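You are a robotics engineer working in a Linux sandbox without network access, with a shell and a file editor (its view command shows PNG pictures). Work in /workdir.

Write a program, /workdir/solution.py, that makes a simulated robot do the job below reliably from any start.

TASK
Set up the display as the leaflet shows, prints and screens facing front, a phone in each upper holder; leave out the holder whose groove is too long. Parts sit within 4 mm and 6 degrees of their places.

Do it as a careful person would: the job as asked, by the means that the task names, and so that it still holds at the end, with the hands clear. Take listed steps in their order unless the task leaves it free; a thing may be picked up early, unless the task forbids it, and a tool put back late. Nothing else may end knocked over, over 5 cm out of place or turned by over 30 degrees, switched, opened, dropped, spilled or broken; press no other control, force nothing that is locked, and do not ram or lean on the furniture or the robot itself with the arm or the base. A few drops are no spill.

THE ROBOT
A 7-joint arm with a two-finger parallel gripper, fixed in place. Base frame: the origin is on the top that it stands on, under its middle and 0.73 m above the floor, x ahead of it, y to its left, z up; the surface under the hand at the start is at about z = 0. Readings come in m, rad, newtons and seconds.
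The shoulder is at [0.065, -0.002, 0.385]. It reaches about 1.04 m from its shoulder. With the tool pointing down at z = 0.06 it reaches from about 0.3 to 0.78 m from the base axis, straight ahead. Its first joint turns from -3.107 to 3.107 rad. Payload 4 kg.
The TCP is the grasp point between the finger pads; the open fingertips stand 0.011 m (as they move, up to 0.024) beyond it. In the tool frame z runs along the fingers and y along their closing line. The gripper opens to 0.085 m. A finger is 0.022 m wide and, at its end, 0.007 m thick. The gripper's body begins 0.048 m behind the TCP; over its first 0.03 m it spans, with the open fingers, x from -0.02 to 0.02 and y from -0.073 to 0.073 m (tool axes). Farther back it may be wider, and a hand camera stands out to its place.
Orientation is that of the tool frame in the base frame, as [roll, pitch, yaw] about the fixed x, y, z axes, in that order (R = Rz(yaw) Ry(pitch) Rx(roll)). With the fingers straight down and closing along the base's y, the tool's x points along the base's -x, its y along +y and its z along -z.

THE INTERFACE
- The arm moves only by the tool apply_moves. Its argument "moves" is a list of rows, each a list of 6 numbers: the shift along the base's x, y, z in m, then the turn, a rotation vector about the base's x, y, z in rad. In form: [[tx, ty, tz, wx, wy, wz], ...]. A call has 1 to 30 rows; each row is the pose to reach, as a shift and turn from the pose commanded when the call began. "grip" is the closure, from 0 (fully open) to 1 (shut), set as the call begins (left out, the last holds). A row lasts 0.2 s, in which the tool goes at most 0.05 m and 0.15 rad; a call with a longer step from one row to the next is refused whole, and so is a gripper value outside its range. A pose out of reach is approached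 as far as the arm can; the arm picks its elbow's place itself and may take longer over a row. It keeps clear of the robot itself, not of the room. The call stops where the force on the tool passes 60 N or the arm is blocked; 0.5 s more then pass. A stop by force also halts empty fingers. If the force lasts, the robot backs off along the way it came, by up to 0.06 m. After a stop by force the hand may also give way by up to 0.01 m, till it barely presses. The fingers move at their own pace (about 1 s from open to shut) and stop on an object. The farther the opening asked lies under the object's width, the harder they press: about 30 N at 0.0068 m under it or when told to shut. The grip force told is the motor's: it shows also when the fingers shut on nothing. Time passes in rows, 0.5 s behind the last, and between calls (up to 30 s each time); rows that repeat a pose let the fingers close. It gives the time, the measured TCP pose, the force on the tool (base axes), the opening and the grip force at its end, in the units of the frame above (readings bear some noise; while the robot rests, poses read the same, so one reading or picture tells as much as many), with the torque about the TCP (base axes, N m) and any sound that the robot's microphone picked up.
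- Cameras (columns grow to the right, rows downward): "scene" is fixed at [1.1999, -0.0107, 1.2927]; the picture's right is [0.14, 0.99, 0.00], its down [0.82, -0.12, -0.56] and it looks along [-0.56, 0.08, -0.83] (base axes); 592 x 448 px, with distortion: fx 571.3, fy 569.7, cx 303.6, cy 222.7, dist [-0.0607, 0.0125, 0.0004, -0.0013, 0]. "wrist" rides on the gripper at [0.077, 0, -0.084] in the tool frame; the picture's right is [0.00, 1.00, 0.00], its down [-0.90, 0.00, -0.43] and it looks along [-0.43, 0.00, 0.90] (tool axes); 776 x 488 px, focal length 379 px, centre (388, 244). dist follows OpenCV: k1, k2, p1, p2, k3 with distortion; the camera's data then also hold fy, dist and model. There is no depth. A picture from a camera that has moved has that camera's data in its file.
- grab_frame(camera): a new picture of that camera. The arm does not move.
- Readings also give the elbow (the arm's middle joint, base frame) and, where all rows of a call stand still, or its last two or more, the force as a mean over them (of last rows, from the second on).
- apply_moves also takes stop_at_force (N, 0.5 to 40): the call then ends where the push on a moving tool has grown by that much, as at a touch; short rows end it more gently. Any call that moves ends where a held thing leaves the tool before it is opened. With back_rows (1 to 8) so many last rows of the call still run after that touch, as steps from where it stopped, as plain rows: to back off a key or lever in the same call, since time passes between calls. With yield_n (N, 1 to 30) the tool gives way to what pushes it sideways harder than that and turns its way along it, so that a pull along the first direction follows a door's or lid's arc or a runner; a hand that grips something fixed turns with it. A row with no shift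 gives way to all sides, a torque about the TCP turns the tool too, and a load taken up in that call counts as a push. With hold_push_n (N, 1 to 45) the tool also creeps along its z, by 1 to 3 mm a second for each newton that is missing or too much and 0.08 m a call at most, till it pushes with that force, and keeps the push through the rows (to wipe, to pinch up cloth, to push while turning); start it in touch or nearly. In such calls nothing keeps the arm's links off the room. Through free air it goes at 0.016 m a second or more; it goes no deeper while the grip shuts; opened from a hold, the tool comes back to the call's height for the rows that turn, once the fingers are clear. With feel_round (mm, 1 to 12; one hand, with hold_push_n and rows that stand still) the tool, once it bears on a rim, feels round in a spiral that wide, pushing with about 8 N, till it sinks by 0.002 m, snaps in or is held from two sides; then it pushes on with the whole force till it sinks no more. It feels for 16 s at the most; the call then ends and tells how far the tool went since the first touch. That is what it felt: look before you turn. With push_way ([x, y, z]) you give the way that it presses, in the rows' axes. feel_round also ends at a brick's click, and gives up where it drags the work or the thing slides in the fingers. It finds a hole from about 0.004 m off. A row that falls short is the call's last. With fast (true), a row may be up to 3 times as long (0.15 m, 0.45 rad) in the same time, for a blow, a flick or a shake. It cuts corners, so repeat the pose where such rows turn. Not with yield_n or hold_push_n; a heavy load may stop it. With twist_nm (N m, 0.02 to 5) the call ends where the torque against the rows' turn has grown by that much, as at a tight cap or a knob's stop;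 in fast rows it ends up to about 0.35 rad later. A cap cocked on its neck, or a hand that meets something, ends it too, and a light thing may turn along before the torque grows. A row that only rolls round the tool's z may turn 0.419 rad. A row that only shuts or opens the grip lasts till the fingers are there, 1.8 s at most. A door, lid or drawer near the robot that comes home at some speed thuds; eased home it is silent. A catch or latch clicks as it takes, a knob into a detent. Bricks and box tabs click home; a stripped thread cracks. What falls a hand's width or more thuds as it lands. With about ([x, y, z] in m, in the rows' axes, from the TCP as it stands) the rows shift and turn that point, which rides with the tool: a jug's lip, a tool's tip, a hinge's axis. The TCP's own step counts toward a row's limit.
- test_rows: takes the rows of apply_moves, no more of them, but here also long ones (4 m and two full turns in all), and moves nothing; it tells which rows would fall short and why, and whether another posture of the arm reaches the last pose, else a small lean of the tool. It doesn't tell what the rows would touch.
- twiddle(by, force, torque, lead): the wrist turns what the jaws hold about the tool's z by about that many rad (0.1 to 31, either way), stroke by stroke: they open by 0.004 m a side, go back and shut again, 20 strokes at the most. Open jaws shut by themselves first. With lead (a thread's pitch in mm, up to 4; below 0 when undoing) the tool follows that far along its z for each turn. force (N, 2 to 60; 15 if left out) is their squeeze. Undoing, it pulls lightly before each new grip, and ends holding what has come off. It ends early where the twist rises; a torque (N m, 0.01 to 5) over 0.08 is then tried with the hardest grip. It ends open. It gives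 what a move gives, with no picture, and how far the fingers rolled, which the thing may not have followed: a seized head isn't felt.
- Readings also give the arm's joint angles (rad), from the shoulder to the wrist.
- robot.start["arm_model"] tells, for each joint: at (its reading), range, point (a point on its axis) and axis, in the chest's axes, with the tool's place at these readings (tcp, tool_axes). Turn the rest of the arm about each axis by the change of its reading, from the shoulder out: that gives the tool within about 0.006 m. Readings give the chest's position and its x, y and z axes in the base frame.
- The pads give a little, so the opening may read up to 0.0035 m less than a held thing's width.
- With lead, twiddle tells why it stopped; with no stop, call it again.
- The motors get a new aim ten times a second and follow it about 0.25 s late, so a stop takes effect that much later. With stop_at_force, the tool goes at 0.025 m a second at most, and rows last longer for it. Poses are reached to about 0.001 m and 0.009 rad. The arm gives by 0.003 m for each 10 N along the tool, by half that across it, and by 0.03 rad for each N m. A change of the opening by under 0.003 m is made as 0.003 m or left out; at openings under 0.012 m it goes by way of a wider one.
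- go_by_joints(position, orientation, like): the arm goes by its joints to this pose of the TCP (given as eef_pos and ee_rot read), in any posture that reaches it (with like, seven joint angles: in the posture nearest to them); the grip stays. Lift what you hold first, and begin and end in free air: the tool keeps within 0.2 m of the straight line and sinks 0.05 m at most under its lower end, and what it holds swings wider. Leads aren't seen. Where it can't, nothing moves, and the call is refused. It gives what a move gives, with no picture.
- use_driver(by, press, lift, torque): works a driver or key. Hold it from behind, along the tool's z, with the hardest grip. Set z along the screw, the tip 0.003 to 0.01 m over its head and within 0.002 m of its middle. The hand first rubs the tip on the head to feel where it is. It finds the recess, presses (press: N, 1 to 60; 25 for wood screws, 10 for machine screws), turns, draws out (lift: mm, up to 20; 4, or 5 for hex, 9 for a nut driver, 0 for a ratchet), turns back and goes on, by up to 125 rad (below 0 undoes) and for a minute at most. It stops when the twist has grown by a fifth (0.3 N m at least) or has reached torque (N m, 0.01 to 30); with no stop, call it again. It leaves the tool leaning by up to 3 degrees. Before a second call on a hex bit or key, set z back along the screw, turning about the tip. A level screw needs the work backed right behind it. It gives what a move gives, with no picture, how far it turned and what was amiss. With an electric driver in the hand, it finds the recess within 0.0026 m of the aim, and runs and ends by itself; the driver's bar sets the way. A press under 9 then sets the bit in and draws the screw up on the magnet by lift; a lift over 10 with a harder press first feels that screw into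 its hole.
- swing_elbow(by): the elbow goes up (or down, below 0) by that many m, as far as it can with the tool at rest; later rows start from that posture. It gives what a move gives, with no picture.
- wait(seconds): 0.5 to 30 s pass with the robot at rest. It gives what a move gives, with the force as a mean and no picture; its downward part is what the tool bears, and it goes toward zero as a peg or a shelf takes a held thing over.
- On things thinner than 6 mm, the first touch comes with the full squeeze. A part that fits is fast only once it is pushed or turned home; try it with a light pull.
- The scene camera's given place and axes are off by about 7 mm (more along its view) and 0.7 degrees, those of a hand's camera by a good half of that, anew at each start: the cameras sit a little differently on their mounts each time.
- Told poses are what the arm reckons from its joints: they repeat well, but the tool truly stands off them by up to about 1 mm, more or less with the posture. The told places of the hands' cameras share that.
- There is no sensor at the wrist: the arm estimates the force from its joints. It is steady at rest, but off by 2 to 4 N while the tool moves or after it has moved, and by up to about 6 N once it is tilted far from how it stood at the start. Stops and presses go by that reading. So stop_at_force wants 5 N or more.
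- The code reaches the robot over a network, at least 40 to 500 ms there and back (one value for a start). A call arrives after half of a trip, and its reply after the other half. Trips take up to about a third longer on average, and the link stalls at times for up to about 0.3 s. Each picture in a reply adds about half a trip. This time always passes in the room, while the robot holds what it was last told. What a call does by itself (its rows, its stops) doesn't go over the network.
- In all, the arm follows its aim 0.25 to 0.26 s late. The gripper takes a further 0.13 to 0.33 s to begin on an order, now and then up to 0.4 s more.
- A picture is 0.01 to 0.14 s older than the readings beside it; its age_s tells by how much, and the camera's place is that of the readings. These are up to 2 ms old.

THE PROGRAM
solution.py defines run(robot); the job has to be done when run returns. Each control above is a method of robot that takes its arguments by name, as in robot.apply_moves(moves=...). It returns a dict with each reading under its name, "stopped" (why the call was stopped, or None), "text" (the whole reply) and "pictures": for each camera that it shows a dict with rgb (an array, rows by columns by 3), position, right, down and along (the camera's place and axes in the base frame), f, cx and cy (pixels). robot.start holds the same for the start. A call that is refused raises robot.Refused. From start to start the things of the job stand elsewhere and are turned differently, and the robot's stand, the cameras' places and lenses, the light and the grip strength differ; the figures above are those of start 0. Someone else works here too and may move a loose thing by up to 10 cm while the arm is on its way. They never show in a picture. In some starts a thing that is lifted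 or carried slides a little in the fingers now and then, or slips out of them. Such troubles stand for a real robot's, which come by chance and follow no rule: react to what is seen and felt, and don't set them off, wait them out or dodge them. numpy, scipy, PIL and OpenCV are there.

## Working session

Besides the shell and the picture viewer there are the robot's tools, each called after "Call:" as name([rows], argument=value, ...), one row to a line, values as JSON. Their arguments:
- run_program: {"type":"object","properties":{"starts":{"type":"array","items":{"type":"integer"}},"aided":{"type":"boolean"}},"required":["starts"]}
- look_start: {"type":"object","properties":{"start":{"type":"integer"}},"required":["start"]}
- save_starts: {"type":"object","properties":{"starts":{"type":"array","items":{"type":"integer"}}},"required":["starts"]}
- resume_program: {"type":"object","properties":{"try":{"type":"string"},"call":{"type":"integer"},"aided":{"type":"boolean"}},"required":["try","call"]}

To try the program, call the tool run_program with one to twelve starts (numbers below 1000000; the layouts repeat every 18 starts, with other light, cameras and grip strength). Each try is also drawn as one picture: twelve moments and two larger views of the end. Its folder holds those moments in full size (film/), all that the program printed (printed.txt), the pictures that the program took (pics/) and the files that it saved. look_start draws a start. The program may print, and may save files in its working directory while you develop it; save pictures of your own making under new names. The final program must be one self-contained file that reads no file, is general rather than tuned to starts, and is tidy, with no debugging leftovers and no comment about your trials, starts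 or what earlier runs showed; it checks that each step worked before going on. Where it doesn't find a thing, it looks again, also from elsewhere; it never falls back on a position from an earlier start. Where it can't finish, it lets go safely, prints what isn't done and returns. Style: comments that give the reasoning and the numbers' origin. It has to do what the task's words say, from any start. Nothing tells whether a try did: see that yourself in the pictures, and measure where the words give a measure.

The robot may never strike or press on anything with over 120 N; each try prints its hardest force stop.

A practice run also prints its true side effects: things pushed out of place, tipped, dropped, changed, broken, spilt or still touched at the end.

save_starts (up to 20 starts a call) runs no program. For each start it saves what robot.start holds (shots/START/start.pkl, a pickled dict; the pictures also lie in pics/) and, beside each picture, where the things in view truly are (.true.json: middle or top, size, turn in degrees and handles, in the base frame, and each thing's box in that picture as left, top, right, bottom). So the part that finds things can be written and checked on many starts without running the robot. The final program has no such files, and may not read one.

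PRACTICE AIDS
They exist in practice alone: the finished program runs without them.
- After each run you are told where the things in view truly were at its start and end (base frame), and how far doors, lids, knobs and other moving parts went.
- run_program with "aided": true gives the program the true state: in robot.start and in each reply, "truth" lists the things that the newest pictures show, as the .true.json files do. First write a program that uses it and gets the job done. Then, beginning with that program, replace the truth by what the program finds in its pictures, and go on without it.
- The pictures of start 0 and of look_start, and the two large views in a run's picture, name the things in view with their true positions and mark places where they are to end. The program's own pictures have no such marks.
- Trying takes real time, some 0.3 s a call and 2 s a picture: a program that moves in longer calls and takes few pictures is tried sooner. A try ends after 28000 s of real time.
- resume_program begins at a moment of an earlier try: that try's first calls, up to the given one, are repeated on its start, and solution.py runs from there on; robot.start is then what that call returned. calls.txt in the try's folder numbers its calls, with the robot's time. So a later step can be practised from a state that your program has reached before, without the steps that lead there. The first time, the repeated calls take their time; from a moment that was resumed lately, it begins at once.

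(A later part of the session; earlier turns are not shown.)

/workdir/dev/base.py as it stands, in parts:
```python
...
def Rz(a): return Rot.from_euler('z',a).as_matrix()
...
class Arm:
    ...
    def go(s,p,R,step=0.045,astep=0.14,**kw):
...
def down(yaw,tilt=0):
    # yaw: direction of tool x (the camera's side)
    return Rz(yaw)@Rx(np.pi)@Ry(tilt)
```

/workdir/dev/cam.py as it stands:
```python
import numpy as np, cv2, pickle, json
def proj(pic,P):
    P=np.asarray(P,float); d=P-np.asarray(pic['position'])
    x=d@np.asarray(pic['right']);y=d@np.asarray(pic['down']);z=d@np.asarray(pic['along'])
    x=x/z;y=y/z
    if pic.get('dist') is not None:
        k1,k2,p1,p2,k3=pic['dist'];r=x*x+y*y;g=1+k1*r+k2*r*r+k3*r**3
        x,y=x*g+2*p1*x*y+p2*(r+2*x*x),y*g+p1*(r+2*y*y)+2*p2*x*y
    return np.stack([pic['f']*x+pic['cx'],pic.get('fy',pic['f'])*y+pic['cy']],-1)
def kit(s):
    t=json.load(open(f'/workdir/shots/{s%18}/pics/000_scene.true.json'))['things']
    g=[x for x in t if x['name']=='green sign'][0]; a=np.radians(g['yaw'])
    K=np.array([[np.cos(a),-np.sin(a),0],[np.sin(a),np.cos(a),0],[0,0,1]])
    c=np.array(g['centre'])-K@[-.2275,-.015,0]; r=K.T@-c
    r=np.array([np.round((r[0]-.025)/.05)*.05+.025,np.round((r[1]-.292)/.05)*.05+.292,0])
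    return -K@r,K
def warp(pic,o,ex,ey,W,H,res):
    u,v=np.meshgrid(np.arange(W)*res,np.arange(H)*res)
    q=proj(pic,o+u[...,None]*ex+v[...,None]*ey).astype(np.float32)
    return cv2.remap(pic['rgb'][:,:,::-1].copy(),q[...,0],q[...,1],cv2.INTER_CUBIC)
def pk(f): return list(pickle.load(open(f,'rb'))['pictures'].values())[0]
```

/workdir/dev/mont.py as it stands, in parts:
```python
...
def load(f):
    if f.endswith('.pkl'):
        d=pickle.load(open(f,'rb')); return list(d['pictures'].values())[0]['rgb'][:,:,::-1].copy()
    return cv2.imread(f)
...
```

View /workdir/pics/m1.png

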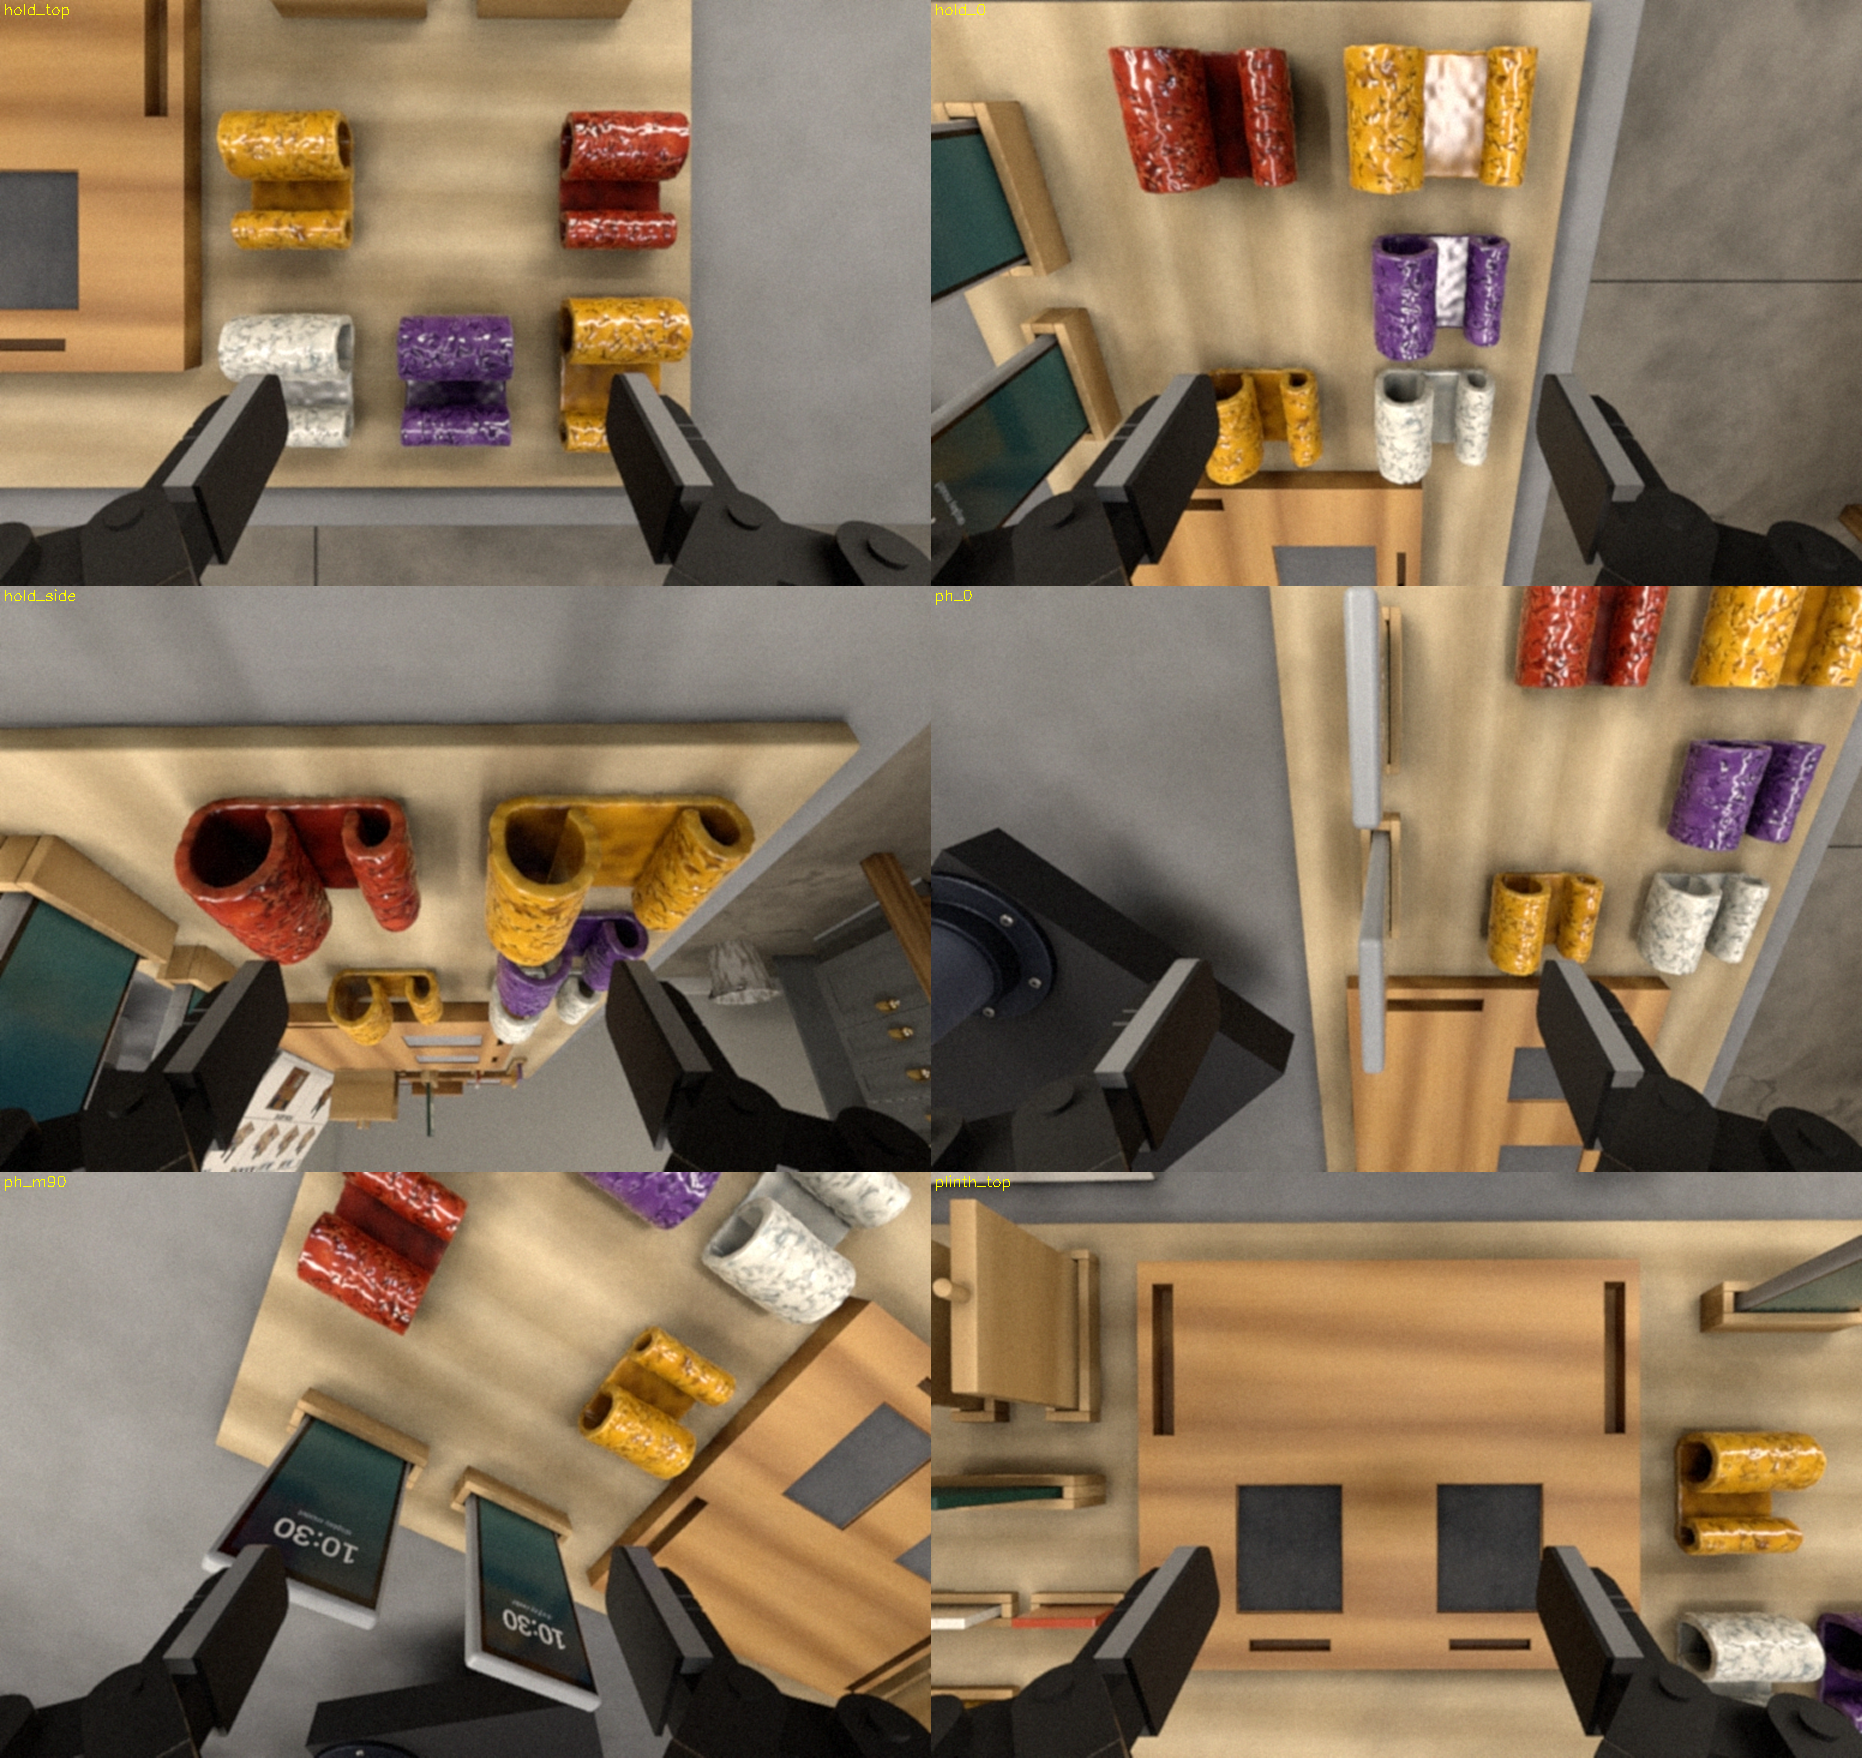

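View /workdir/pics/m2.png

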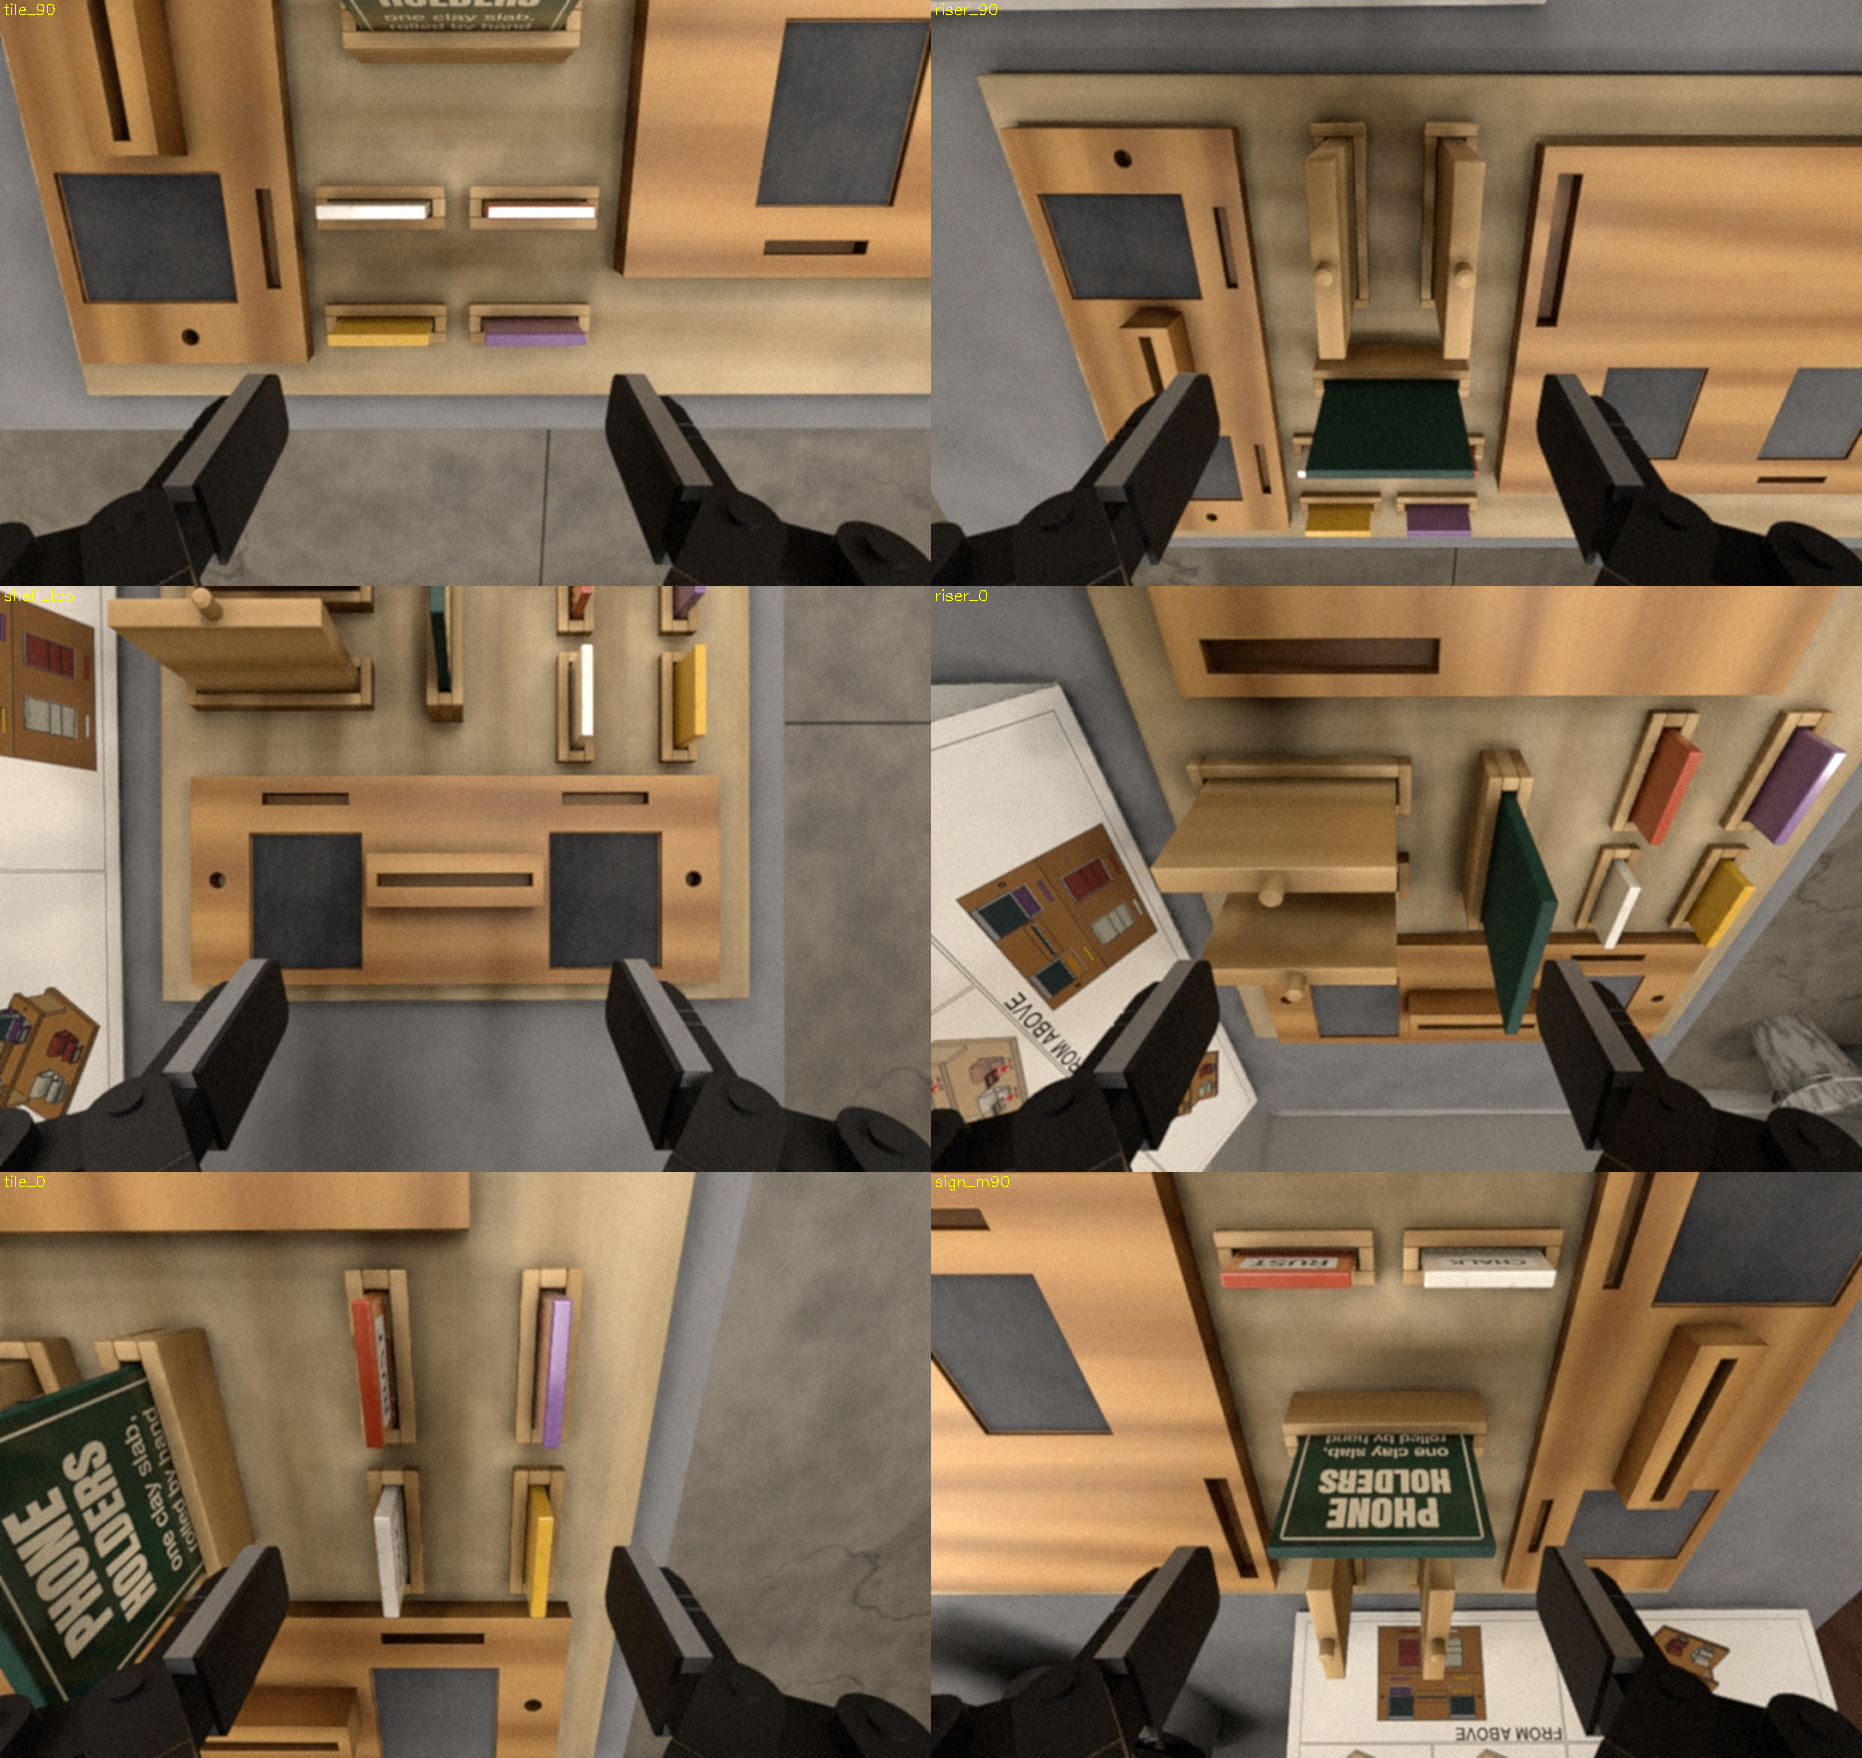

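```bash
cd /workdir && cat > dev/meas.py <<'E'
import sys; sys.path.insert(0,'/workdir/dev')
from cam import *
from scipy.spatial.transform import Rotation as Rot
from scipy.optimize import least_squares
def corrected(p,m):
    R=np.column_stack([p['right'],p['down'],p['along']]); q=dict(p)
    q['position']=np.array(p['position'])+R@m[:3]; R=R@Rot.from_rotvec(m[3:6]).as_matrix()
    q['right'],q['down'],q['along']=R.T
    if len(m)>6: q['f']=p['f']*(1+m[6]); q['dist']=[m[7],0,0,0,0]
    return q
def rect(cx,cy,w,h,z,pol,n=None):
    c=[(cx-w/2,cy-h/2),(cx+w/2,cy-h/2),(cx+w/2,cy+h/2),(cx-w/2,cy+h/2)]
    return [((*c[i],z),(*c[(i+1)%4],z),pol) for i in range(4)]
def circ(cx,cy,d,z,pol):
    a=np.arange(9)*np.pi/4; r=d/2/np.cos(np.pi/8)*.99
    return [((cx+r*np.cos(a[i]),cy+r*np.sin(a[i]),z),(cx+r*np.cos(a[i+1]),cy+r*np.sin(a[i+1]),z),pol) for i in range(8)]
def find(img,u,n,rad,pol):
    s=np.arange(-rad-1,rad+1.01,.25); t=np.stack([n[:,1],-n[:,0]],1)
    prof=0
    for k in(-1.5,-.5,.5,1.5):
        q=(u[:,None]+s[None,:,None]*n[:,None]+k*t[:,None]).astype(np.float32)
        prof=prof+cv2.remap(img,q[...,0],q[...,1],cv2.INTER_CUBIC)/4
    d=prof[:,6:]-prof[:,:-6]; s=s[3:-3]
    g=np.linalg.norm(d,axis=2); g=np.where(pol[:,None]==0,g,d.sum(2)/1.73*pol[:,None])
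    i=np.clip(g.argmax(1),1,len(s)-2); r=np.arange(len(i))
    a,b,c=g[r,i-1],g[r,i],g[r,i+1]
    ok=(b>=a)&(b>=c)&(b>10)
    return s[i]+.25*np.clip(.5*(a-c)/np.minimum(a-2*b+c,-1e-6),-1,1),ok
def fit(pics,model,x0,cams,rads=(8,5,3,2,2),prior=None,verbose=True):
    x=np.array(x0,float)
    imgs=[cv2.GaussianBlur(p['rgb'].astype(np.float32),(0,0),.6) for p in pics]
    for rad in rads:
        obs=[]
        for k,p in enumerate(pics):
            A,B,pol=model(x,k); c=cams(x,k)
            L=np.linalg.norm(B-A,axis=1); N=np.maximum(1,(L/.003).astype(int))
            idx=np.repeat(np.arange(len(A)),N); t=np.concatenate([(np.arange(n)+1)/(n+1) for n in N])
            P=A[idx]+t[:,None]*(B-A)[idx]; u=proj(c,P); d=proj(c,P+1e-3*(B-A)[idx])-u; d/=np.linalg.norm(d,axis=1)[:,None]
            n=np.stack([-d[:,1],d[:,0]],1)
            v=(u[:,0]>8)&(u[:,0]<768)&(u[:,1]>8)&(u[:,1]<480)&((P-c['position'])@c['along']>.03)
            v&=~((u[:,1]>300)&((np.abs(u[:,0]-378)>120)&(np.abs(u[:,0]-378)<200+(u[:,1]-300)*1.6)))
            if v.sum()==0: obs.append(None); continue
            s,ok=find(imgs[k],u[v],n[v],rad,pol[idx[v]])
            obs.append((idx[v][ok],t[v][ok],(u[v]+s[:,None]*n[v])[ok],n[v][ok]))
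        def res(x):
            out=[]
            for k,o in enumerate(obs):
                if o is None: out.append(np.zeros(0)); continue
                A,B,_=model(x,k); idx,t,u,n=o
                out.append(((proj(cams(x,k),A[idx]+t[:,None]*(B-A)[idx])-u)*n).sum(1))
            return out
        w=[np.ones(len(r)) for r in res(x)]
        for it in range(6):
            r=np.concatenate(res(x)); sc=max(rad/5,.3); w=1/np.sqrt(1+(r/sc)**2)
            f=lambda x:np.r_[np.concatenate(res(x))*w,prior(x) if prior else []]
            if it%3==0:
                f0=f(x);J=np.stack([(f(x+1e-6*e)-f0)/1e-6 for e in np.eye(len(x))],1)
            else: J=J*np.r_[w/w0,np.ones(len(J)-len(w))][:,None]
            w0=w; x=x-np.linalg.lstsq(J,f(x),rcond=None)[0]
    if verbose: print('n',[len(r) for r in res(x)],'mad',[round(float(np.median(np.abs(r))),2) if len(r) else 0 for r in res(x)])
    return x
def place(segs,x,y,yaw,z=0):
    R=Rot.from_euler('z',yaw).as_matrix(); t=np.array([x,y,z])
    return np.array([s[0] for s in segs])@R.T+t,np.array([s[1] for s in segs])@R.T+t,np.array([s[2] for s in segs])
def draw(p,A,B,S=2):
    im=cv2.resize(p['rgb'][:,:,::-1],None,fx=S,fy=S,interpolation=cv2.INTER_CUBIC)
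    ok=((A-p['position'])@p['along']>.02)&((B-p['position'])@p['along']>.02)
    for a,b in zip(proj(p,A[ok]),proj(p,B[ok])):
        cv2.line(im,tuple((((a+.5)*S-.5)*16).astype(int)),tuple((((b+.5)*S-.5)*16).astype(int)),(255,255,0),1,cv2.LINE_AA,4)
    return im
E
cat dev/base.py > solution.py; cat >> solution.py <<'E'
def run(robot):
    a=Arm(robot)
    g=[t for t in robot.start['truth'] if t['name']=='green sign'][0]
    yaw=np.radians(g['yaw']);K=Rz(yaw); o=np.array(g['centre'])-K@[-.2275,-.015,0]; o[2]=0
    P=lambda x,y,z:o+K@np.array([x,y,z])
    Y=lambda d,t=0:down(yaw+np.radians(d),np.radians(t))
    def shot(name):
        a.go(a.p,a.R); r=robot.grab_frame(camera='wrist'); r['read']={k:v for k,v in a.last.items() if k not in('pictures','truth')}
        pickle.dump(r,open(name+'.pkl','wb'))
    def look(name,target,dist,d,t):
        R=Y(d,t); al=R@np.array([-.43,0,.903]); c=P(*target)-dist*al
        a.go(c-R@np.array([.077,0,-.084]),R); shot(name)
    up=lambda d:a.go([a.p[0],a.p[1],.3],Y(d))
    up(45)
    for d in (60,0,-60,-120,-180):
        a.go(P(0,-.02,.19),Y(d)); shot('p_roll%d'%d)
    a.go(P(0,-.02,.19),Y(-90))
    look('p_t0',(0,0,.03),.27,-90,25)
    look('p_t1',(0,0,.03),.35,-90,-15)
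    look('p_t2',(0,-.07,.03),.18,-90,0)
    look('p_t3',(0,-.02,.03),.3,0,25)
    look('p_t4',(0,-.02,.03),.3,0,-15)
    up(0)
    for d in (0,-60,-120,-180):
        a.go(P(-.36,-.04,.19),Y(d)); shot('s_roll%d'%d)
    up(-90);up(0)
    look('s_t0',(-.368,-.02,.03),.25,0,25)
    look('s_t1',(-.368,-.02,.03),.27,0,0)
    up(0)
    for d in (0,-60,-120,-180):
        a.go(P(.3,-.08,.2),Y(d)); shot('h_roll%d'%d)
E
sed -i "s/^        print('go'.*/        if s.last['stopped'] or np.abs(np.array(s.last['eef_pos'])-p).max()>.002: print('go',np.round(p,3),np.round(np.array(s.last['eef_pos'])-p,4),np.round(s.last['joint angles'],2),s.last['stopped'])/" solution.py dev/base.py
```

```text
(no output)
```

Call:
run_program(starts=[0,1], aided=true)

```text
start 0: the program ran to its end; ended at 83 s after 66 calls; force stops 0; side effects: none; picture: runs/006_start0/film.png
truly, at the start (base frame, m): display riser middle [0.454, -0.013, 0.057], turned 135.0 degrees; display riser middle [0.413, 0.028, 0.057], turned 135.0 degrees; display shelf middle [0.605, -0.022, 0.029], turned -135.0 degrees; green sign middle [0.502, 0.074, 0.062], turned 135.0 degrees; dummy phone middle [0.093, 0.327, 0.085], turned 135.0 degrees; yellow phone holder middle [0.194, 0.385, 0.033], turned 45.0 degrees; yellow name tile middle [0.626, 0.141, 0.027], turned 135.0 degrees; dummy phone middle [0.012, 0.408, 0.085], turned 135.0 degrees; purple phone holder middle [0.208, 0.527, 0.033], turned 45.0 degrees; purple name tile middle [0.573, 0.194, 0.027], turned 135.0 degrees; white phone holder middle [0.272, 0.463, 0.033], turned 45.0 degrees; white name tile middle [0.583, 0.099, 0.027], turned 135.0 degrees; red phone holder middle [0.067, 0.513, 0.032], turned 45.0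 degrees; red name tile middle [0.53, 0.152, 0.027], turned 135.0 degrees; long yellow phone holder middle [0.142, 0.588, 0.033], turned 45.0 degrees; display plinth middle [0.33, 0.224, 0.021], turned 135.0 degrees
truly, at the end (base frame, m): display riser middle [0.454, -0.013, 0.057], turned 135.0 degrees; display riser middle [0.413, 0.028, 0.057], turned 135.0 degrees; display shelf middle [0.605, -0.022, 0.029], turned -135.0 degrees; green sign middle [0.502, 0.074, 0.062], turned 135.0 degrees; dummy phone middle [0.093, 0.327, 0.085], turned 135.0 degrees; yellow phone holder middle [0.194, 0.385, 0.033], turned 45.0 degrees; yellow name tile middle [0.626, 0.141, 0.027], turned 135.0 degrees; dummy phone middle [0.012, 0.408, 0.085], turned 135.0 degrees; purple phone holder middle [0.208, 0.527, 0.033], turned 45.0 degrees; purple name tile middle [0.573, 0.194, 0.027], turned 135.0 degrees; white phone holder middle [0.272, 0.463, 0.033], turned 45.0 degrees; white name tile middle [0.583, 0.099, 0.027], turned 135.0 degrees; red phone holder middle [0.067, 0.513, 0.032], turned 45.0 degrees; red name tile middle [0.53, 0.152, 0.027], turned 135.0 degrees; long yellow phone holder middle [0.142, 0.588, 0.033], turned 45.0 degrees; display plinth middle [0.33, 0.224, 0.021], turned 135.0 degrees
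197] [0.0076 0.0065 0.0006] [1.29 0.57 0.12 1.93 0.36 0.82 0.9 ] None
go [0.275 0.308 0.197] [0.0074 0.0065 0.0003] [1.29 0.57 0.11 1.93 0.36 0.82 0.9 ] None
go [0.275 0.308 0.3  ] [0.0069 0.0072 0.0003] [ 1.    0.31 -0.03  1.86  0.11  0.99  1.27] None
go [ 0.613 -0.002  0.19 ] [ 0.0067  0.0078 -0.0001] [0.07 0.77 0.05 1.45 0.03 0.87 2.31] None
go [ 0.613 -0.002  0.19 ] [ 0.0066  0.0066 -0.0003] [0.07 0.77 0.05 1.45 0.03 0.87 2.31] None
go [ 0.613 -0.002  0.19 ] [ 0.0071  0.0068 -0.0001] [ 0.23  0.83  0.34  1.36 -0.2   1.01  1.42] None
go [ 0.613 -0.002  0.19 ] [ 0.0069  0.0069 -0.0004] [ 0.23  0.83  0.34  1.36 -0.2   1.01  1.43] None
go [ 0.613 -0.002  0.19 ] [ 0.0072  0.0063 -0.0004] [ 0.3   0.9   0.57  1.29 -0.45  1.16  0.56] None
go [ 0.613 -0.002  0.19 ] [ 0.007   0.0064 -0.0003] [ 0.3   0.9   0.57  1.29 -0.44  1.16  0.56] None
go [ 0.613 -0.002  0.19 ] [ 0.0071  0.0068 -0.0003] [ 0.36  0.94  0.78  1.32 -0.7   1.23 -0.29] None
go [ 0.613 -0.002  0.19 ] [ 0.0072  0.007  -0.0004] [ 0.36  0.94  0.78  1.32 -0.7   1.23 -0.29] None
go [ 0.613 -0.002  0.3  ] [ 0.0073  0.0065 -0.0005] [ 0.28  0.75  0.51  1.16 -0.28  1.36  0.96] None
go [ 0.613 -0.002  0.3  ] [ 0.0068  0.0064 -0.0005] [ 0.12  0.64  0.14  1.31 -0.02  1.14  2.36] None
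go [ 0.628 -0.045  0.171] [0.0077 0.0067 0.001 ] [-0.18  1.08 -0.    0.89 -0.2   1.47  2.58] None
go [ 0.628 -0.045  0.171] [ 0.0067  0.007  -0.0001] [-0.18  1.08 -0.    0.9  -0.2   1.46  2.58] None
go [0.577 0.006 0.19 ] [ 0.0071  0.0068 -0.0006] [ 0.16  0.7   0.16  1.6  -0.05  0.79  2.35] None
go [0.577 0.006 0.19 ] [ 0.0071  0.0067 -0.0005] [ 0.16  0.7   0.16  1.6  -0.05  0.8   2.35] None
go [0.577 0.006 0.3  ] [0.0071 0.0071 0.0001] [ 0.17  0.56  0.18  1.46 -0.04  1.08  2.35] None
go [0.175 0.493 0.2  ] [0.008  0.0062 0.0007] [1.42 0.72 0.09 1.5  0.01 0.96 0.99] None
go [0.175 0.493 0.2  ] [ 0.007   0.0072 -0.0006] [1.42 0.73 0.09 1.5  0.01 0.96 0.99] None
go [0.175 0.493 0.2  ] [0.0066 0.0066 0.0003] [ 1.51  0.76  0.32  1.46 -0.25  1.04  0.17] None
go [0.175 0.493 0.2  ] [0.0071 0.0064 0.0001] [ 1.51  0.76  0.32  1.46 -0.25  1.04  0.18] None
go [0.175 0.493 0.2  ] [ 0.0064  0.0064 -0.0005] [ 1.61  0.77  0.55  1.52 -0.51  1.04 -0.64] None
go [0.175 0.493 0.2  ] [ 0.0066  0.0065 -0.0002] [ 1.61  0.77  0.55  1.52 -0.51  1.04 -0.64] None
go [0.175 0.493 0.2  ] [ 0.007   0.0072 -0.0002] [ 1.77  0.79  0.81  1.63 -0.75  1.02 -1.48] None
go [0.175 0.493 0.2  ] [ 0.0069  0.0074 -0.0002] [ 1.77  0.79  0.81  1.63 -0.75  1.02 -1.48] None

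start 1: the program ran to its end; ended at 78 s after 66 calls; force stops 0; side effects: none; picture: runs/006_start1/film.png
truly, at the start (base frame, m): display riser middle [0.383, -0.013, 0.057], turned 135.0 degrees; display riser middle [0.342, 0.028, 0.057], turned 135.0 degrees; display shelf middle [0.534, -0.022, 0.029], turned -135.0 degrees; green sign middle [0.431, 0.074, 0.062], turned 135.0 degrees; dummy phone middle [0.022, 0.327, 0.085], turned 135.0 degrees; yellow phone holder middle [0.124, 0.385, 0.033], turned 45.0 degrees; yellow name tile middle [0.555, 0.141, 0.027], turned 135.0 degrees; dummy phone middle [-0.059, 0.408, 0.085], turned 135.0 degrees; purple phone holder middle [0.138, 0.527, 0.033], turned 45.0 degrees; purple name tile middle [0.502, 0.194, 0.027], turned 135.0 degrees; white phone holder middle [0.201, 0.463, 0.033], turned 45.0 degrees; white name tile middle [0.513, 0.098, 0.027], turned 135.0 degrees; red phone holder middle [-0.004, 0.513, 0.032], turned 45.0 degrees; red name tile middle [0.46, 0.152, 0.027], turned 135.0 degrees; long yellow phone holder middle [0.072, 0.588, 0.033], turned 45.0 degrees; display plinth middle [0.259, 0.224, 0.021], turned 135.0 degrees
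truly, at the end (base frame, m): display riser middle [0.383, -0.013, 0.057], turned 135.0 degrees; display riser middle [0.342, 0.028, 0.057], turned 135.0 degrees; display shelf middle [0.534, -0.022, 0.029], turned -135.0 degrees; green sign middle [0.431, 0.074, 0.062], turned 135.0 degrees; dummy phone middle [0.022, 0.327, 0.085], turned 135.0 degrees; yellow phone holder middle [0.124, 0.385, 0.033], turned 45.0 degrees; yellow name tile middle [0.555, 0.141, 0.027], turned 135.0 degrees; dummy phone middle [-0.059, 0.408, 0.085], turned 135.0 degrees; purple phone holder middle [0.138, 0.527, 0.033], turned 45.0 degrees; purple name tile middle [0.502, 0.194, 0.027], turned 135.0 degrees; white phone holder middle [0.201, 0.463, 0.033], turned 45.0 degrees; white name tile middle [0.513, 0.098, 0.027], turned 135.0 degrees; red phone holder middle [-0.004, 0.513, 0.032], turned 45.0 degrees; red name tile middle [0.46, 0.152, 0.027], turned 135.0 degrees; long yellow phone holder middle [0.072, 0.588, 0.033], turned 45.0 degrees; display plinth middle [0.259, 0.224, 0.021], turned 135.0 degrees
0.0169 -0.0007] [ 1.38  0.62 -0.06  1.9   0.5   0.98  0.57] None
go [0.204 0.308 0.197] [ 0.0179  0.0178 -0.0005] [ 1.38  0.62 -0.06  1.9   0.5   0.98  0.57] None
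go [0.204 0.308 0.3  ] [0.0177 0.0175 0.0001] [ 1.12  0.32 -0.18  1.87  0.27  1.07  0.92] None
go [ 0.542 -0.002  0.19 ] [0.0174 0.0184 0.0003] [ 0.13  0.63 -0.    1.77  0.28  0.63  2.01] None
go [ 0.542 -0.002  0.19 ] [ 0.0183  0.0175 -0.0008] [ 0.12  0.63 -0.    1.77  0.28  0.63  2.01] None
go [ 0.542 -0.002  0.19 ] [ 0.0178  0.0176 -0.0006] [0.31 0.74 0.28 1.55 0.   0.94 1.2 ] None
go [ 0.542 -0.002  0.19 ] [ 0.0177  0.0172 -0.0004] [0.31 0.74 0.28 1.55 0.   0.94 1.21] None
go [ 0.542 -0.002  0.19 ] [ 0.0179  0.0174 -0.0002] [ 0.31  0.84  0.48  1.39 -0.3   1.19  0.46] None
go [ 0.542 -0.002  0.19 ] [ 0.0177  0.0174 -0.0004] [ 0.31  0.84  0.48  1.39 -0.3   1.19  0.46] None
go [ 0.542 -0.002  0.19 ] [ 0.0178  0.0167 -0.0002] [ 0.3   0.85  0.65  1.46 -0.62  1.22 -0.28] None
go [ 0.542 -0.002  0.19 ] [ 0.0179  0.0168 -0.0002] [ 0.3   0.85  0.65  1.46 -0.62  1.22 -0.28] None
go [ 0.542 -0.002  0.3  ] [ 0.0179  0.0176 -0.0002] [ 0.32  0.66  0.39  1.31 -0.09  1.35  0.82] None
go [ 0.542 -0.002  0.3  ] [ 0.0175  0.0168 -0.0003] [0.15 0.46 0.04 1.64 0.18 0.92 2.14] None
go [ 0.557 -0.045  0.171] [ 0.0184  0.0172 -0.0012] [-0.19  0.87 -0.1   1.34 -0.08  1.12  2.52] None
go [ 0.557 -0.045  0.171] [ 0.018   0.0171 -0.0012] [-0.19  0.86 -0.1   1.35 -0.08  1.12  2.52] None
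go [0.506 0.006 0.19 ] [ 0.0174  0.0172 -0.0005] [0.25 0.57 0.13 1.9  0.17 0.56 2.07] None
go [0.506 0.006 0.19 ] [ 0.0179  0.0176 -0.0004] [0.25 0.57 0.13 1.89 0.17 0.56 2.07] None
go [0.506 0.006 0.3  ] [0.018  0.0175 0.0003] [0.25 0.39 0.13 1.75 0.14 0.88 2.13] None
go [0.104 0.493 0.2  ] [ 0.0172  0.0171 -0.0005] [ 1.51  0.79 -0.06  1.4   0.21  1.11  0.7 ] None
go [0.104 0.493 0.2  ] [ 0.0173  0.017  -0.0006] [ 1.5   0.78 -0.06  1.4   0.21  1.11  0.7 ] None
go [0.104 0.493 0.2  ] [ 0.0177  0.0171 -0.0005] [ 1.5   0.83  0.13  1.31 -0.12  1.22 -0.04] None
go [0.104 0.493 0.2  ] [ 0.0175  0.017  -0.0007] [ 1.5   0.83  0.13  1.31 -0.12  1.22 -0.04] None
go [0.104 0.493 0.2  ] [ 0.0183  0.0175 -0.0008] [ 1.52  0.77  0.32  1.46 -0.45  1.09 -0.78] None
go [0.104 0.493 0.2  ] [ 0.0184  0.0176 -0.0007] [ 1.52  0.77  0.32  1.46 -0.45  1.09 -0.78] None
go [0.104 0.493 0.2  ] [ 0.0179  0.0172 -0.0007] [ 1.69  0.69  0.55  1.71 -0.72  0.86 -1.56] None
go [0.104 0.493 0.2  ] [ 0.018   0.0174 -0.0007] [ 1.69  0.69  0.55  1.71 -0.72  0.86 -1.56] None
```

```bash
cd /workdir && head -4 runs/006_start0/printed.txt runs/006_start1/printed.txt; python3 - <<'E'
import pickle
for n in ['p_t0','p_t3','p_roll-60']:
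    d=pickle.load(open(f'runs/006_start0/{n}.pkl','rb')); print(d['read']['text'] if n=='p_t3' else '', {k:v for k,v in d['pictures']['wrist'].items() if k!='rgb'}, d['read']['eef_pos'],d['read']['ee_rot'])
E
cat > dev/m1.py <<'E'
from meas import *
import glob
def plinth(g):
    W,D,sx,sy,sw,sl,px,py,pw,pl,ty,tl,tw=g
    s=rect(0,0,W,D,.03,0)
    for k in(-1,1): s+=rect(k*sx,sy,sw,sl,.03,-1)+rect(k*px,py,pw,pl,.029,-1)+rect(k*px,ty,tl,tw,.03,-1)
    return s
g0=np.array([.3,.245,.135,.0635,.013,.091,.06,-.051,.063,.077,-.108,.049,.007])
for s in (0,1):
    o,K=kit(s); yaw=np.arctan2(K[1,0],K[0,0])
    fs=sorted(glob.glob(f'/workdir/runs/006_start{s}/p_*.pkl')); pics=[pk(f) for f in fs]; n=len(pics)
    def pol(sg): return [(a,b,-p) for a,b,p in sg]
    x=np.r_[o[:2],yaw,np.zeros(8),g0,np.zeros(6*n)]
    model=lambda x,k:place(pol(plinth(x[11:24])),*x[:3])
    def cams(x,k):
        c=corrected(pics[k],x[3:11]); e=x[24+6*k:30+6*k]; c['position']=c['position']+e[:3]
        R=Rot.from_rotvec(e[3:]).as_matrix()
        for a in('right','down','along'): c[a]=R@c[a]
        return c
    x=fit(pics,model,x,cams,rads=(14,10,6),prior=lambda x:np.r_[(x[11:24]-g0)*1e6,x[24:]*1e6,x[9:11]*1e6])
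    x=fit(pics,model,x,cams,rads=(4,3,2,2),prior=lambda x:np.r_[(x[11:13]-g0[:2])*1e2,x[24:]*np.tile([2e3]*3+[1e3]*3,n)])
    np.set_printoptions(suppress=True,linewidth=150)
    print('pose err',((x[:3]-[*o[:2],yaw])*1e3).round(2),'mount',(x[3:11]*1e3).round(2)); print('geom',(x[11:24]*1e3).round(2)); print((x[24:].reshape(-1,6)*1e3).round(2))
    cv2.imwrite(f'/workdir/pics/f{s}.png',draw(cams(x,fs.index(f'/workdir/runs/006_start{s}/p_roll-60.pkl')),*model(x,0)[:2]))
E
cd dev; python3 m1.py
```

```text
==> runs/006_start0/printed.txt <==
go [0.308 0.202 0.191] [0.0068 0.0064 0.0001] [ 0.29  0.36 -0.42  2.52 -1.   -0.12  1.13] None
go [0.308 0.202 0.191] [0.0069 0.0065 0.0002] [ 0.29  0.36 -0.42  2.52 -1.   -0.12  1.13] None
go [0.423 0.317 0.235] [0.0075 0.0067 0.0002] [ 0.81  0.84  0.17  1.19 -0.09  1.46  0.13] None
go [0.423 0.317 0.235] [ 0.0072  0.0069 -0.0002] [ 0.81  0.84  0.16  1.19 -0.09  1.46  0.13] None

==> runs/006_start1/printed.txt <==
go [0.237 0.202 0.191] [ 0.0174  0.0175 -0.0003] [ 1.12  0.29  0.32  2.53 -0.67  0.13  0.62] None
go [0.237 0.202 0.191] [ 0.0174  0.0174 -0.0003] [ 1.12  0.29  0.32  2.53 -0.67  0.13  0.62] None
go [0.352 0.317 0.235] [ 0.0176  0.0169 -0.0003] [ 0.89  0.86  0.15  1.21 -0.1   1.55  0.05] None
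go [0.352 0.317 0.235] [ 0.0178  0.0172 -0.001 ] [ 0.89  0.86  0.15  1.21 -0.1   1.55  0.05] None
 {'position': array([0.3452, 0.2379, 0.2975]), 'right': array([ 0.7077, -0.7065, -0.0032]), 'down': array([-0.7034, -0.7049,  0.0919]), 'along': array([-0.0671, -0.0628, -0.9958]), 'f': 378.7, 'cx': 388.0, 'cy': 244.0, 'age_s': 0.052} [0.3147, 0.2081, 0.1916] [-3.138, -0.352, 0.784]
clock: 34.2
eef_pos: [0.3746, 0.2223, 0.2208]
ee_rot: [-3.138, -0.352, 2.355]
force: [-1.8, 1.6, -0.2]
mean force: [-1.84, 1.65, -0.28]
wrist_torque: [-0.15, -0.11, -0.11]
width: 0.0852
grip_force: 0.1
joint angles: [0.129, 0.555, -0.323, 1.892, -0.209, 0.86, 2.084]
elbow: [0.2791, 0.023, 0.744]
joints allow a turn about the tool's z of: [6.109, -2.269]
chest position: [0.0002, 0.0, 0.3849]
chest axes: [[1.0, 0.0, 0.0], [0.0, 1.0, 0.0], [0.0, 0.0, 1.0]] {'position': array([0.3443, 0.2528, 0.3271]), 'right': array([ 0.7068,  0.7074, -0.0023]), 'down': array([ 0.7046, -0.7036,  0.0918]), 'along': array([ 0.0633, -0.0665, -0.9958]), 'f': 378.7, 'cx': 388.0, 'cy': 244.0, 'age_s': 0.043} [0.3746, 0.2223, 0.2208] [-3.138, -0.352, 2.355]
 {'position': array([0.3649, 0.3122, 0.2751]), 'right': array([ 0.9664, -0.2568, -0.0042]), 'down': array([-0.2304, -0.8741,  0.4276]), 'along': array([-0.1134, -0.4123, -0.904 ]), 'f': 378.7, 'cx': 388.0, 'cy': 244.0, 'age_s': 0.039} [0.3449, 0.2385, 0.1899] [-3.138, -0.002, 1.309]
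n [631, 497, 626, 492, 574, 560, 695, 455, 673, 639] mad [0.37, 0.4, 0.33, 0.41, 0.38, 0.33, 0.49, 0.37, 0.29, 0.63]
n [633, 505, 628, 503, 583, 571, 656, 459, 674, 636] mad [0.21, 0.21, 0.22, 0.22, 0.2, 0.17, 0.19, 0.18, 0.16, 0.26]
pose err [-0.04 -0.35  3.28] mount [ 4.8   0.42 -1.21  4.5   2.67 -1.79 -5.33 -0.08]
geom [ 302.01  246.44  135.95   64.01   12.49   91.05   60.78  -50.34   64.56   78.65 -108.51   49.41    7.  ]
[[ 0.02  0.04 -0.28  0.09  0.35 -0.19]
 [-0.15 -0.04  0.    0.55 -0.05  0.63]
 [ 0.1   0.05 -0.14 -0.14 -0.03 -0.26]
 [-0.22  0.08  0.33 -0.03 -0.63 -0.12]
 [ 0.1   0.01  0.21  0.26  0.19 -0.23]
 [ 0.03 -0.31  0.02  0.08 -0.17 -0.25]
 [-0.27 -0.07  0.03  0.24 -0.15 -0.16]
 [ 0.23  0.43 -0.19  0.42 -0.15  0.02]
 [ 0.39 -0.11 -0.03  0.12 -0.2  -0.34]
 [-0.22 -0.09 -0.13 -0.17  0.65  0.56]]
n [646, 511, 631, 503, 583, 593, 702, 471, 515, 621] mad [0.43, 0.6, 0.3, 0.33, 0.31, 0.48, 0.53, 0.28, 0.3, 0.33]
n [642, 501, 635, 508, 587, 597, 757, 473, 508, 626] mad [0.14, 0.16, 0.15, 0.17, 0.19, 0.14, 0.14, 0.18, 0.18, 0.21]
pose err [0.02 0.44 2.8 ] mount [-2.54  2.06 -7.63 -2.92  3.91 -2.17 -4.83  1.52]
geom [ 300.49  245.23  135.33   63.75   12.72   91.02   60.49  -50.     64.52   78.72 -108.04   49.5     7.2 ]
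[[-0.07  0.07  0.06 -0.15  0.96 -0.51]
 [-0.03 -0.19  0.21  1.32  0.65  0.38]
 [ 0.07  0.09 -0.08 -0.09  0.44  0.01]
 [-0.05 -0.11 -0.1   0.43  0.03 -0.16]
 [ 0.12 -0.09 -0.07  1.12  0.6  -0.38]
 [-0.26 -0.01 -0.16  0.42  0.84 -0.84]
 [-0.22 -0.29  0.28  0.56 -0.66  0.73]
 [ 0.35  0.31  0.    0.58  0.17  0.12]
 [ 0.06 -0.04 -0.01  0.44  0.37 -0.07]
 [ 0.01  0.26 -0.21  0.18  0.53  0.9 ]]
```

```bash
cd /workdir && cat dev/base.py > solution.py; cat >> solution.py <<'E'
def run(robot):
    a=Arm(robot)
    g=[t for t in robot.start['truth'] if t['name']=='green sign'][0]
    yaw=np.radians(g['yaw']);K=Rz(yaw); o=np.array(g['centre'])-K@[-.2275,-.015,0]; o[2]=0
    P=lambda x,y,z:o+K@np.array([x,y,z])
    Y=lambda d,t=0:down(yaw+np.radians(d),np.radians(t))
    f=open('log.txt','w')
    np.set_printoptions(suppress=True,linewidth=150,precision=2)
    def log(tag,r):
        e=K.T@(np.array(r['eef_pos'])-base); w=K.T@Rot.from_matrix(Rot.from_euler('xyz',r['ee_rot']).as_matrix()@a.R.T).as_rotvec()
        print('%-8s t %.1f'%(tag,r['clock']),'cmd',(K.T@(a.p-base)*1e3),'err',(e-K.T@(a.p-base))*1e3,'rot',(w*1e3).round(0),'F',np.array(r['force']),r['stopped'] or '',file=f)
    base=P(-.135,.0635,.15)
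    a.go([a.p[0],a.p[1],.3],Y(0)); a.go(base+[0,0,.15],Y(-90))
    log('arrive',a.go(base,Y(-90)))
    for i in range(2): log('wait',robot.wait(seconds=.5))
    for i in range(2): log('rep',a.go(a.p,a.R))
    for i in range(5): log('x',a.go(a.p+K@[.0002,0,0],a.R))
    for i in range(4): log('-x',a.go(a.p+K@[-.0003,0,0],a.R))
    for i in range(4): log('y',a.go(a.p+K@[0,.0003,0],a.R))
    for i in range(4): log('z',a.go(a.p+K@[0,0,-.002],a.R))
    for i in range(3): log('zslow',a.go(a.p+K@[0,0,-.006],a.R,step=.001))
    for i in range(3): log('zsf',a.go(a.p+K@[0,0,-.006],a.R,step=.002,stop_at_force=6))
    log('wait',robot.wait(seconds=1))
    log('up',a.go(a.p+K@[0,0,.03],a.R))
    log('wait',robot.wait(seconds=1))
    for gr in (.2,.5,.7,.8,.86,.93,1):
        r=a.go(a.p,a.R,grip=gr); print(gr,r['width'],r['grip_force'],r['clock'],file=f); a.shot('g%d'%(gr*100))
    f.close()
E
```

```text
(no output)
```

Call:
run_program(starts=[0], aided=true)

```text
start 0: the program ran to its end; ended at 48 s after 47 calls; force stops 0; side effects: none; picture: runs/007_start0/film.png
truly, at the start (base frame, m): display riser middle [0.454, -0.013, 0.057], turned 135.0 degrees; display riser middle [0.413, 0.028, 0.057], turned 135.0 degrees; display shelf middle [0.605, -0.022, 0.029], turned -135.0 degrees; green sign middle [0.502, 0.074, 0.062], turned 135.0 degrees; dummy phone middle [0.093, 0.327, 0.085], turned 135.0 degrees; yellow phone holder middle [0.194, 0.385, 0.033], turned 45.0 degrees; yellow name tile middle [0.626, 0.141, 0.027], turned 135.0 degrees; dummy phone middle [0.012, 0.408, 0.085], turned 135.0 degrees; purple phone holder middle [0.208, 0.527, 0.033], turned 45.0 degrees; purple name tile middle [0.573, 0.194, 0.027], turned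 135.0 degrees; white phone holder middle [0.272, 0.463, 0.033], turned 45.0 degrees; white name tile middle [0.583, 0.099, 0.027], turned 135.0 degrees; red phone holder middle [0.067, 0.513, 0.032], turned 45.0 degrees; red name tile middle [0.53, 0.152, 0.027], turned 135.0 degrees; long yellow phone holder middle [0.142, 0.588, 0.033], turned 45.0 degrees; display plinth middle [0.33, 0.224, 0.021], turned 135.0 degrees
truly, at the end (base frame, m): display riser middle [0.454, -0.013, 0.057], turned 135.0 degrees; display riser middle [0.413, 0.028, 0.057], turned 135.0 degrees; display shelf middle [0.605, -0.022, 0.029], turned -135.0 degrees; green sign middle [0.502, 0.074, 0.062], turned 135.0 degrees; dummy phone middle [0.093, 0.327, 0.085], turned 135.0 degrees; yellow phone holder middle [0.194, 0.385, 0.033], turned 45.0 degrees; yellow name tile middle [0.626, 0.141, 0.027], turned 135.0 degrees; dummy phone middle [0.012, 0.408, 0.085], turned 135.0 degrees; purple phone holder middle [0.208, 0.527, 0.033], turned 45.0 degrees; purple name tile middle [0.573, 0.194, 0.027], turned 135.0 degrees; white phone holder middle [0.272, 0.463, 0.033], turned 45.0 degrees; white name tile middle [0.583, 0.099, 0.027], turned 135.0 degrees; red phone holder middle [0.067, 0.513, 0.032], turned 45.0 degrees; red name tile middle [0.53, 0.152, 0.027], turned 135.0 degrees; display plinth middle [0.33, 0.224, 0.021], turned 135.0 degrees; display ware board middle [0.344, 0.238, 0.021], turned 135.0 degrees
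```

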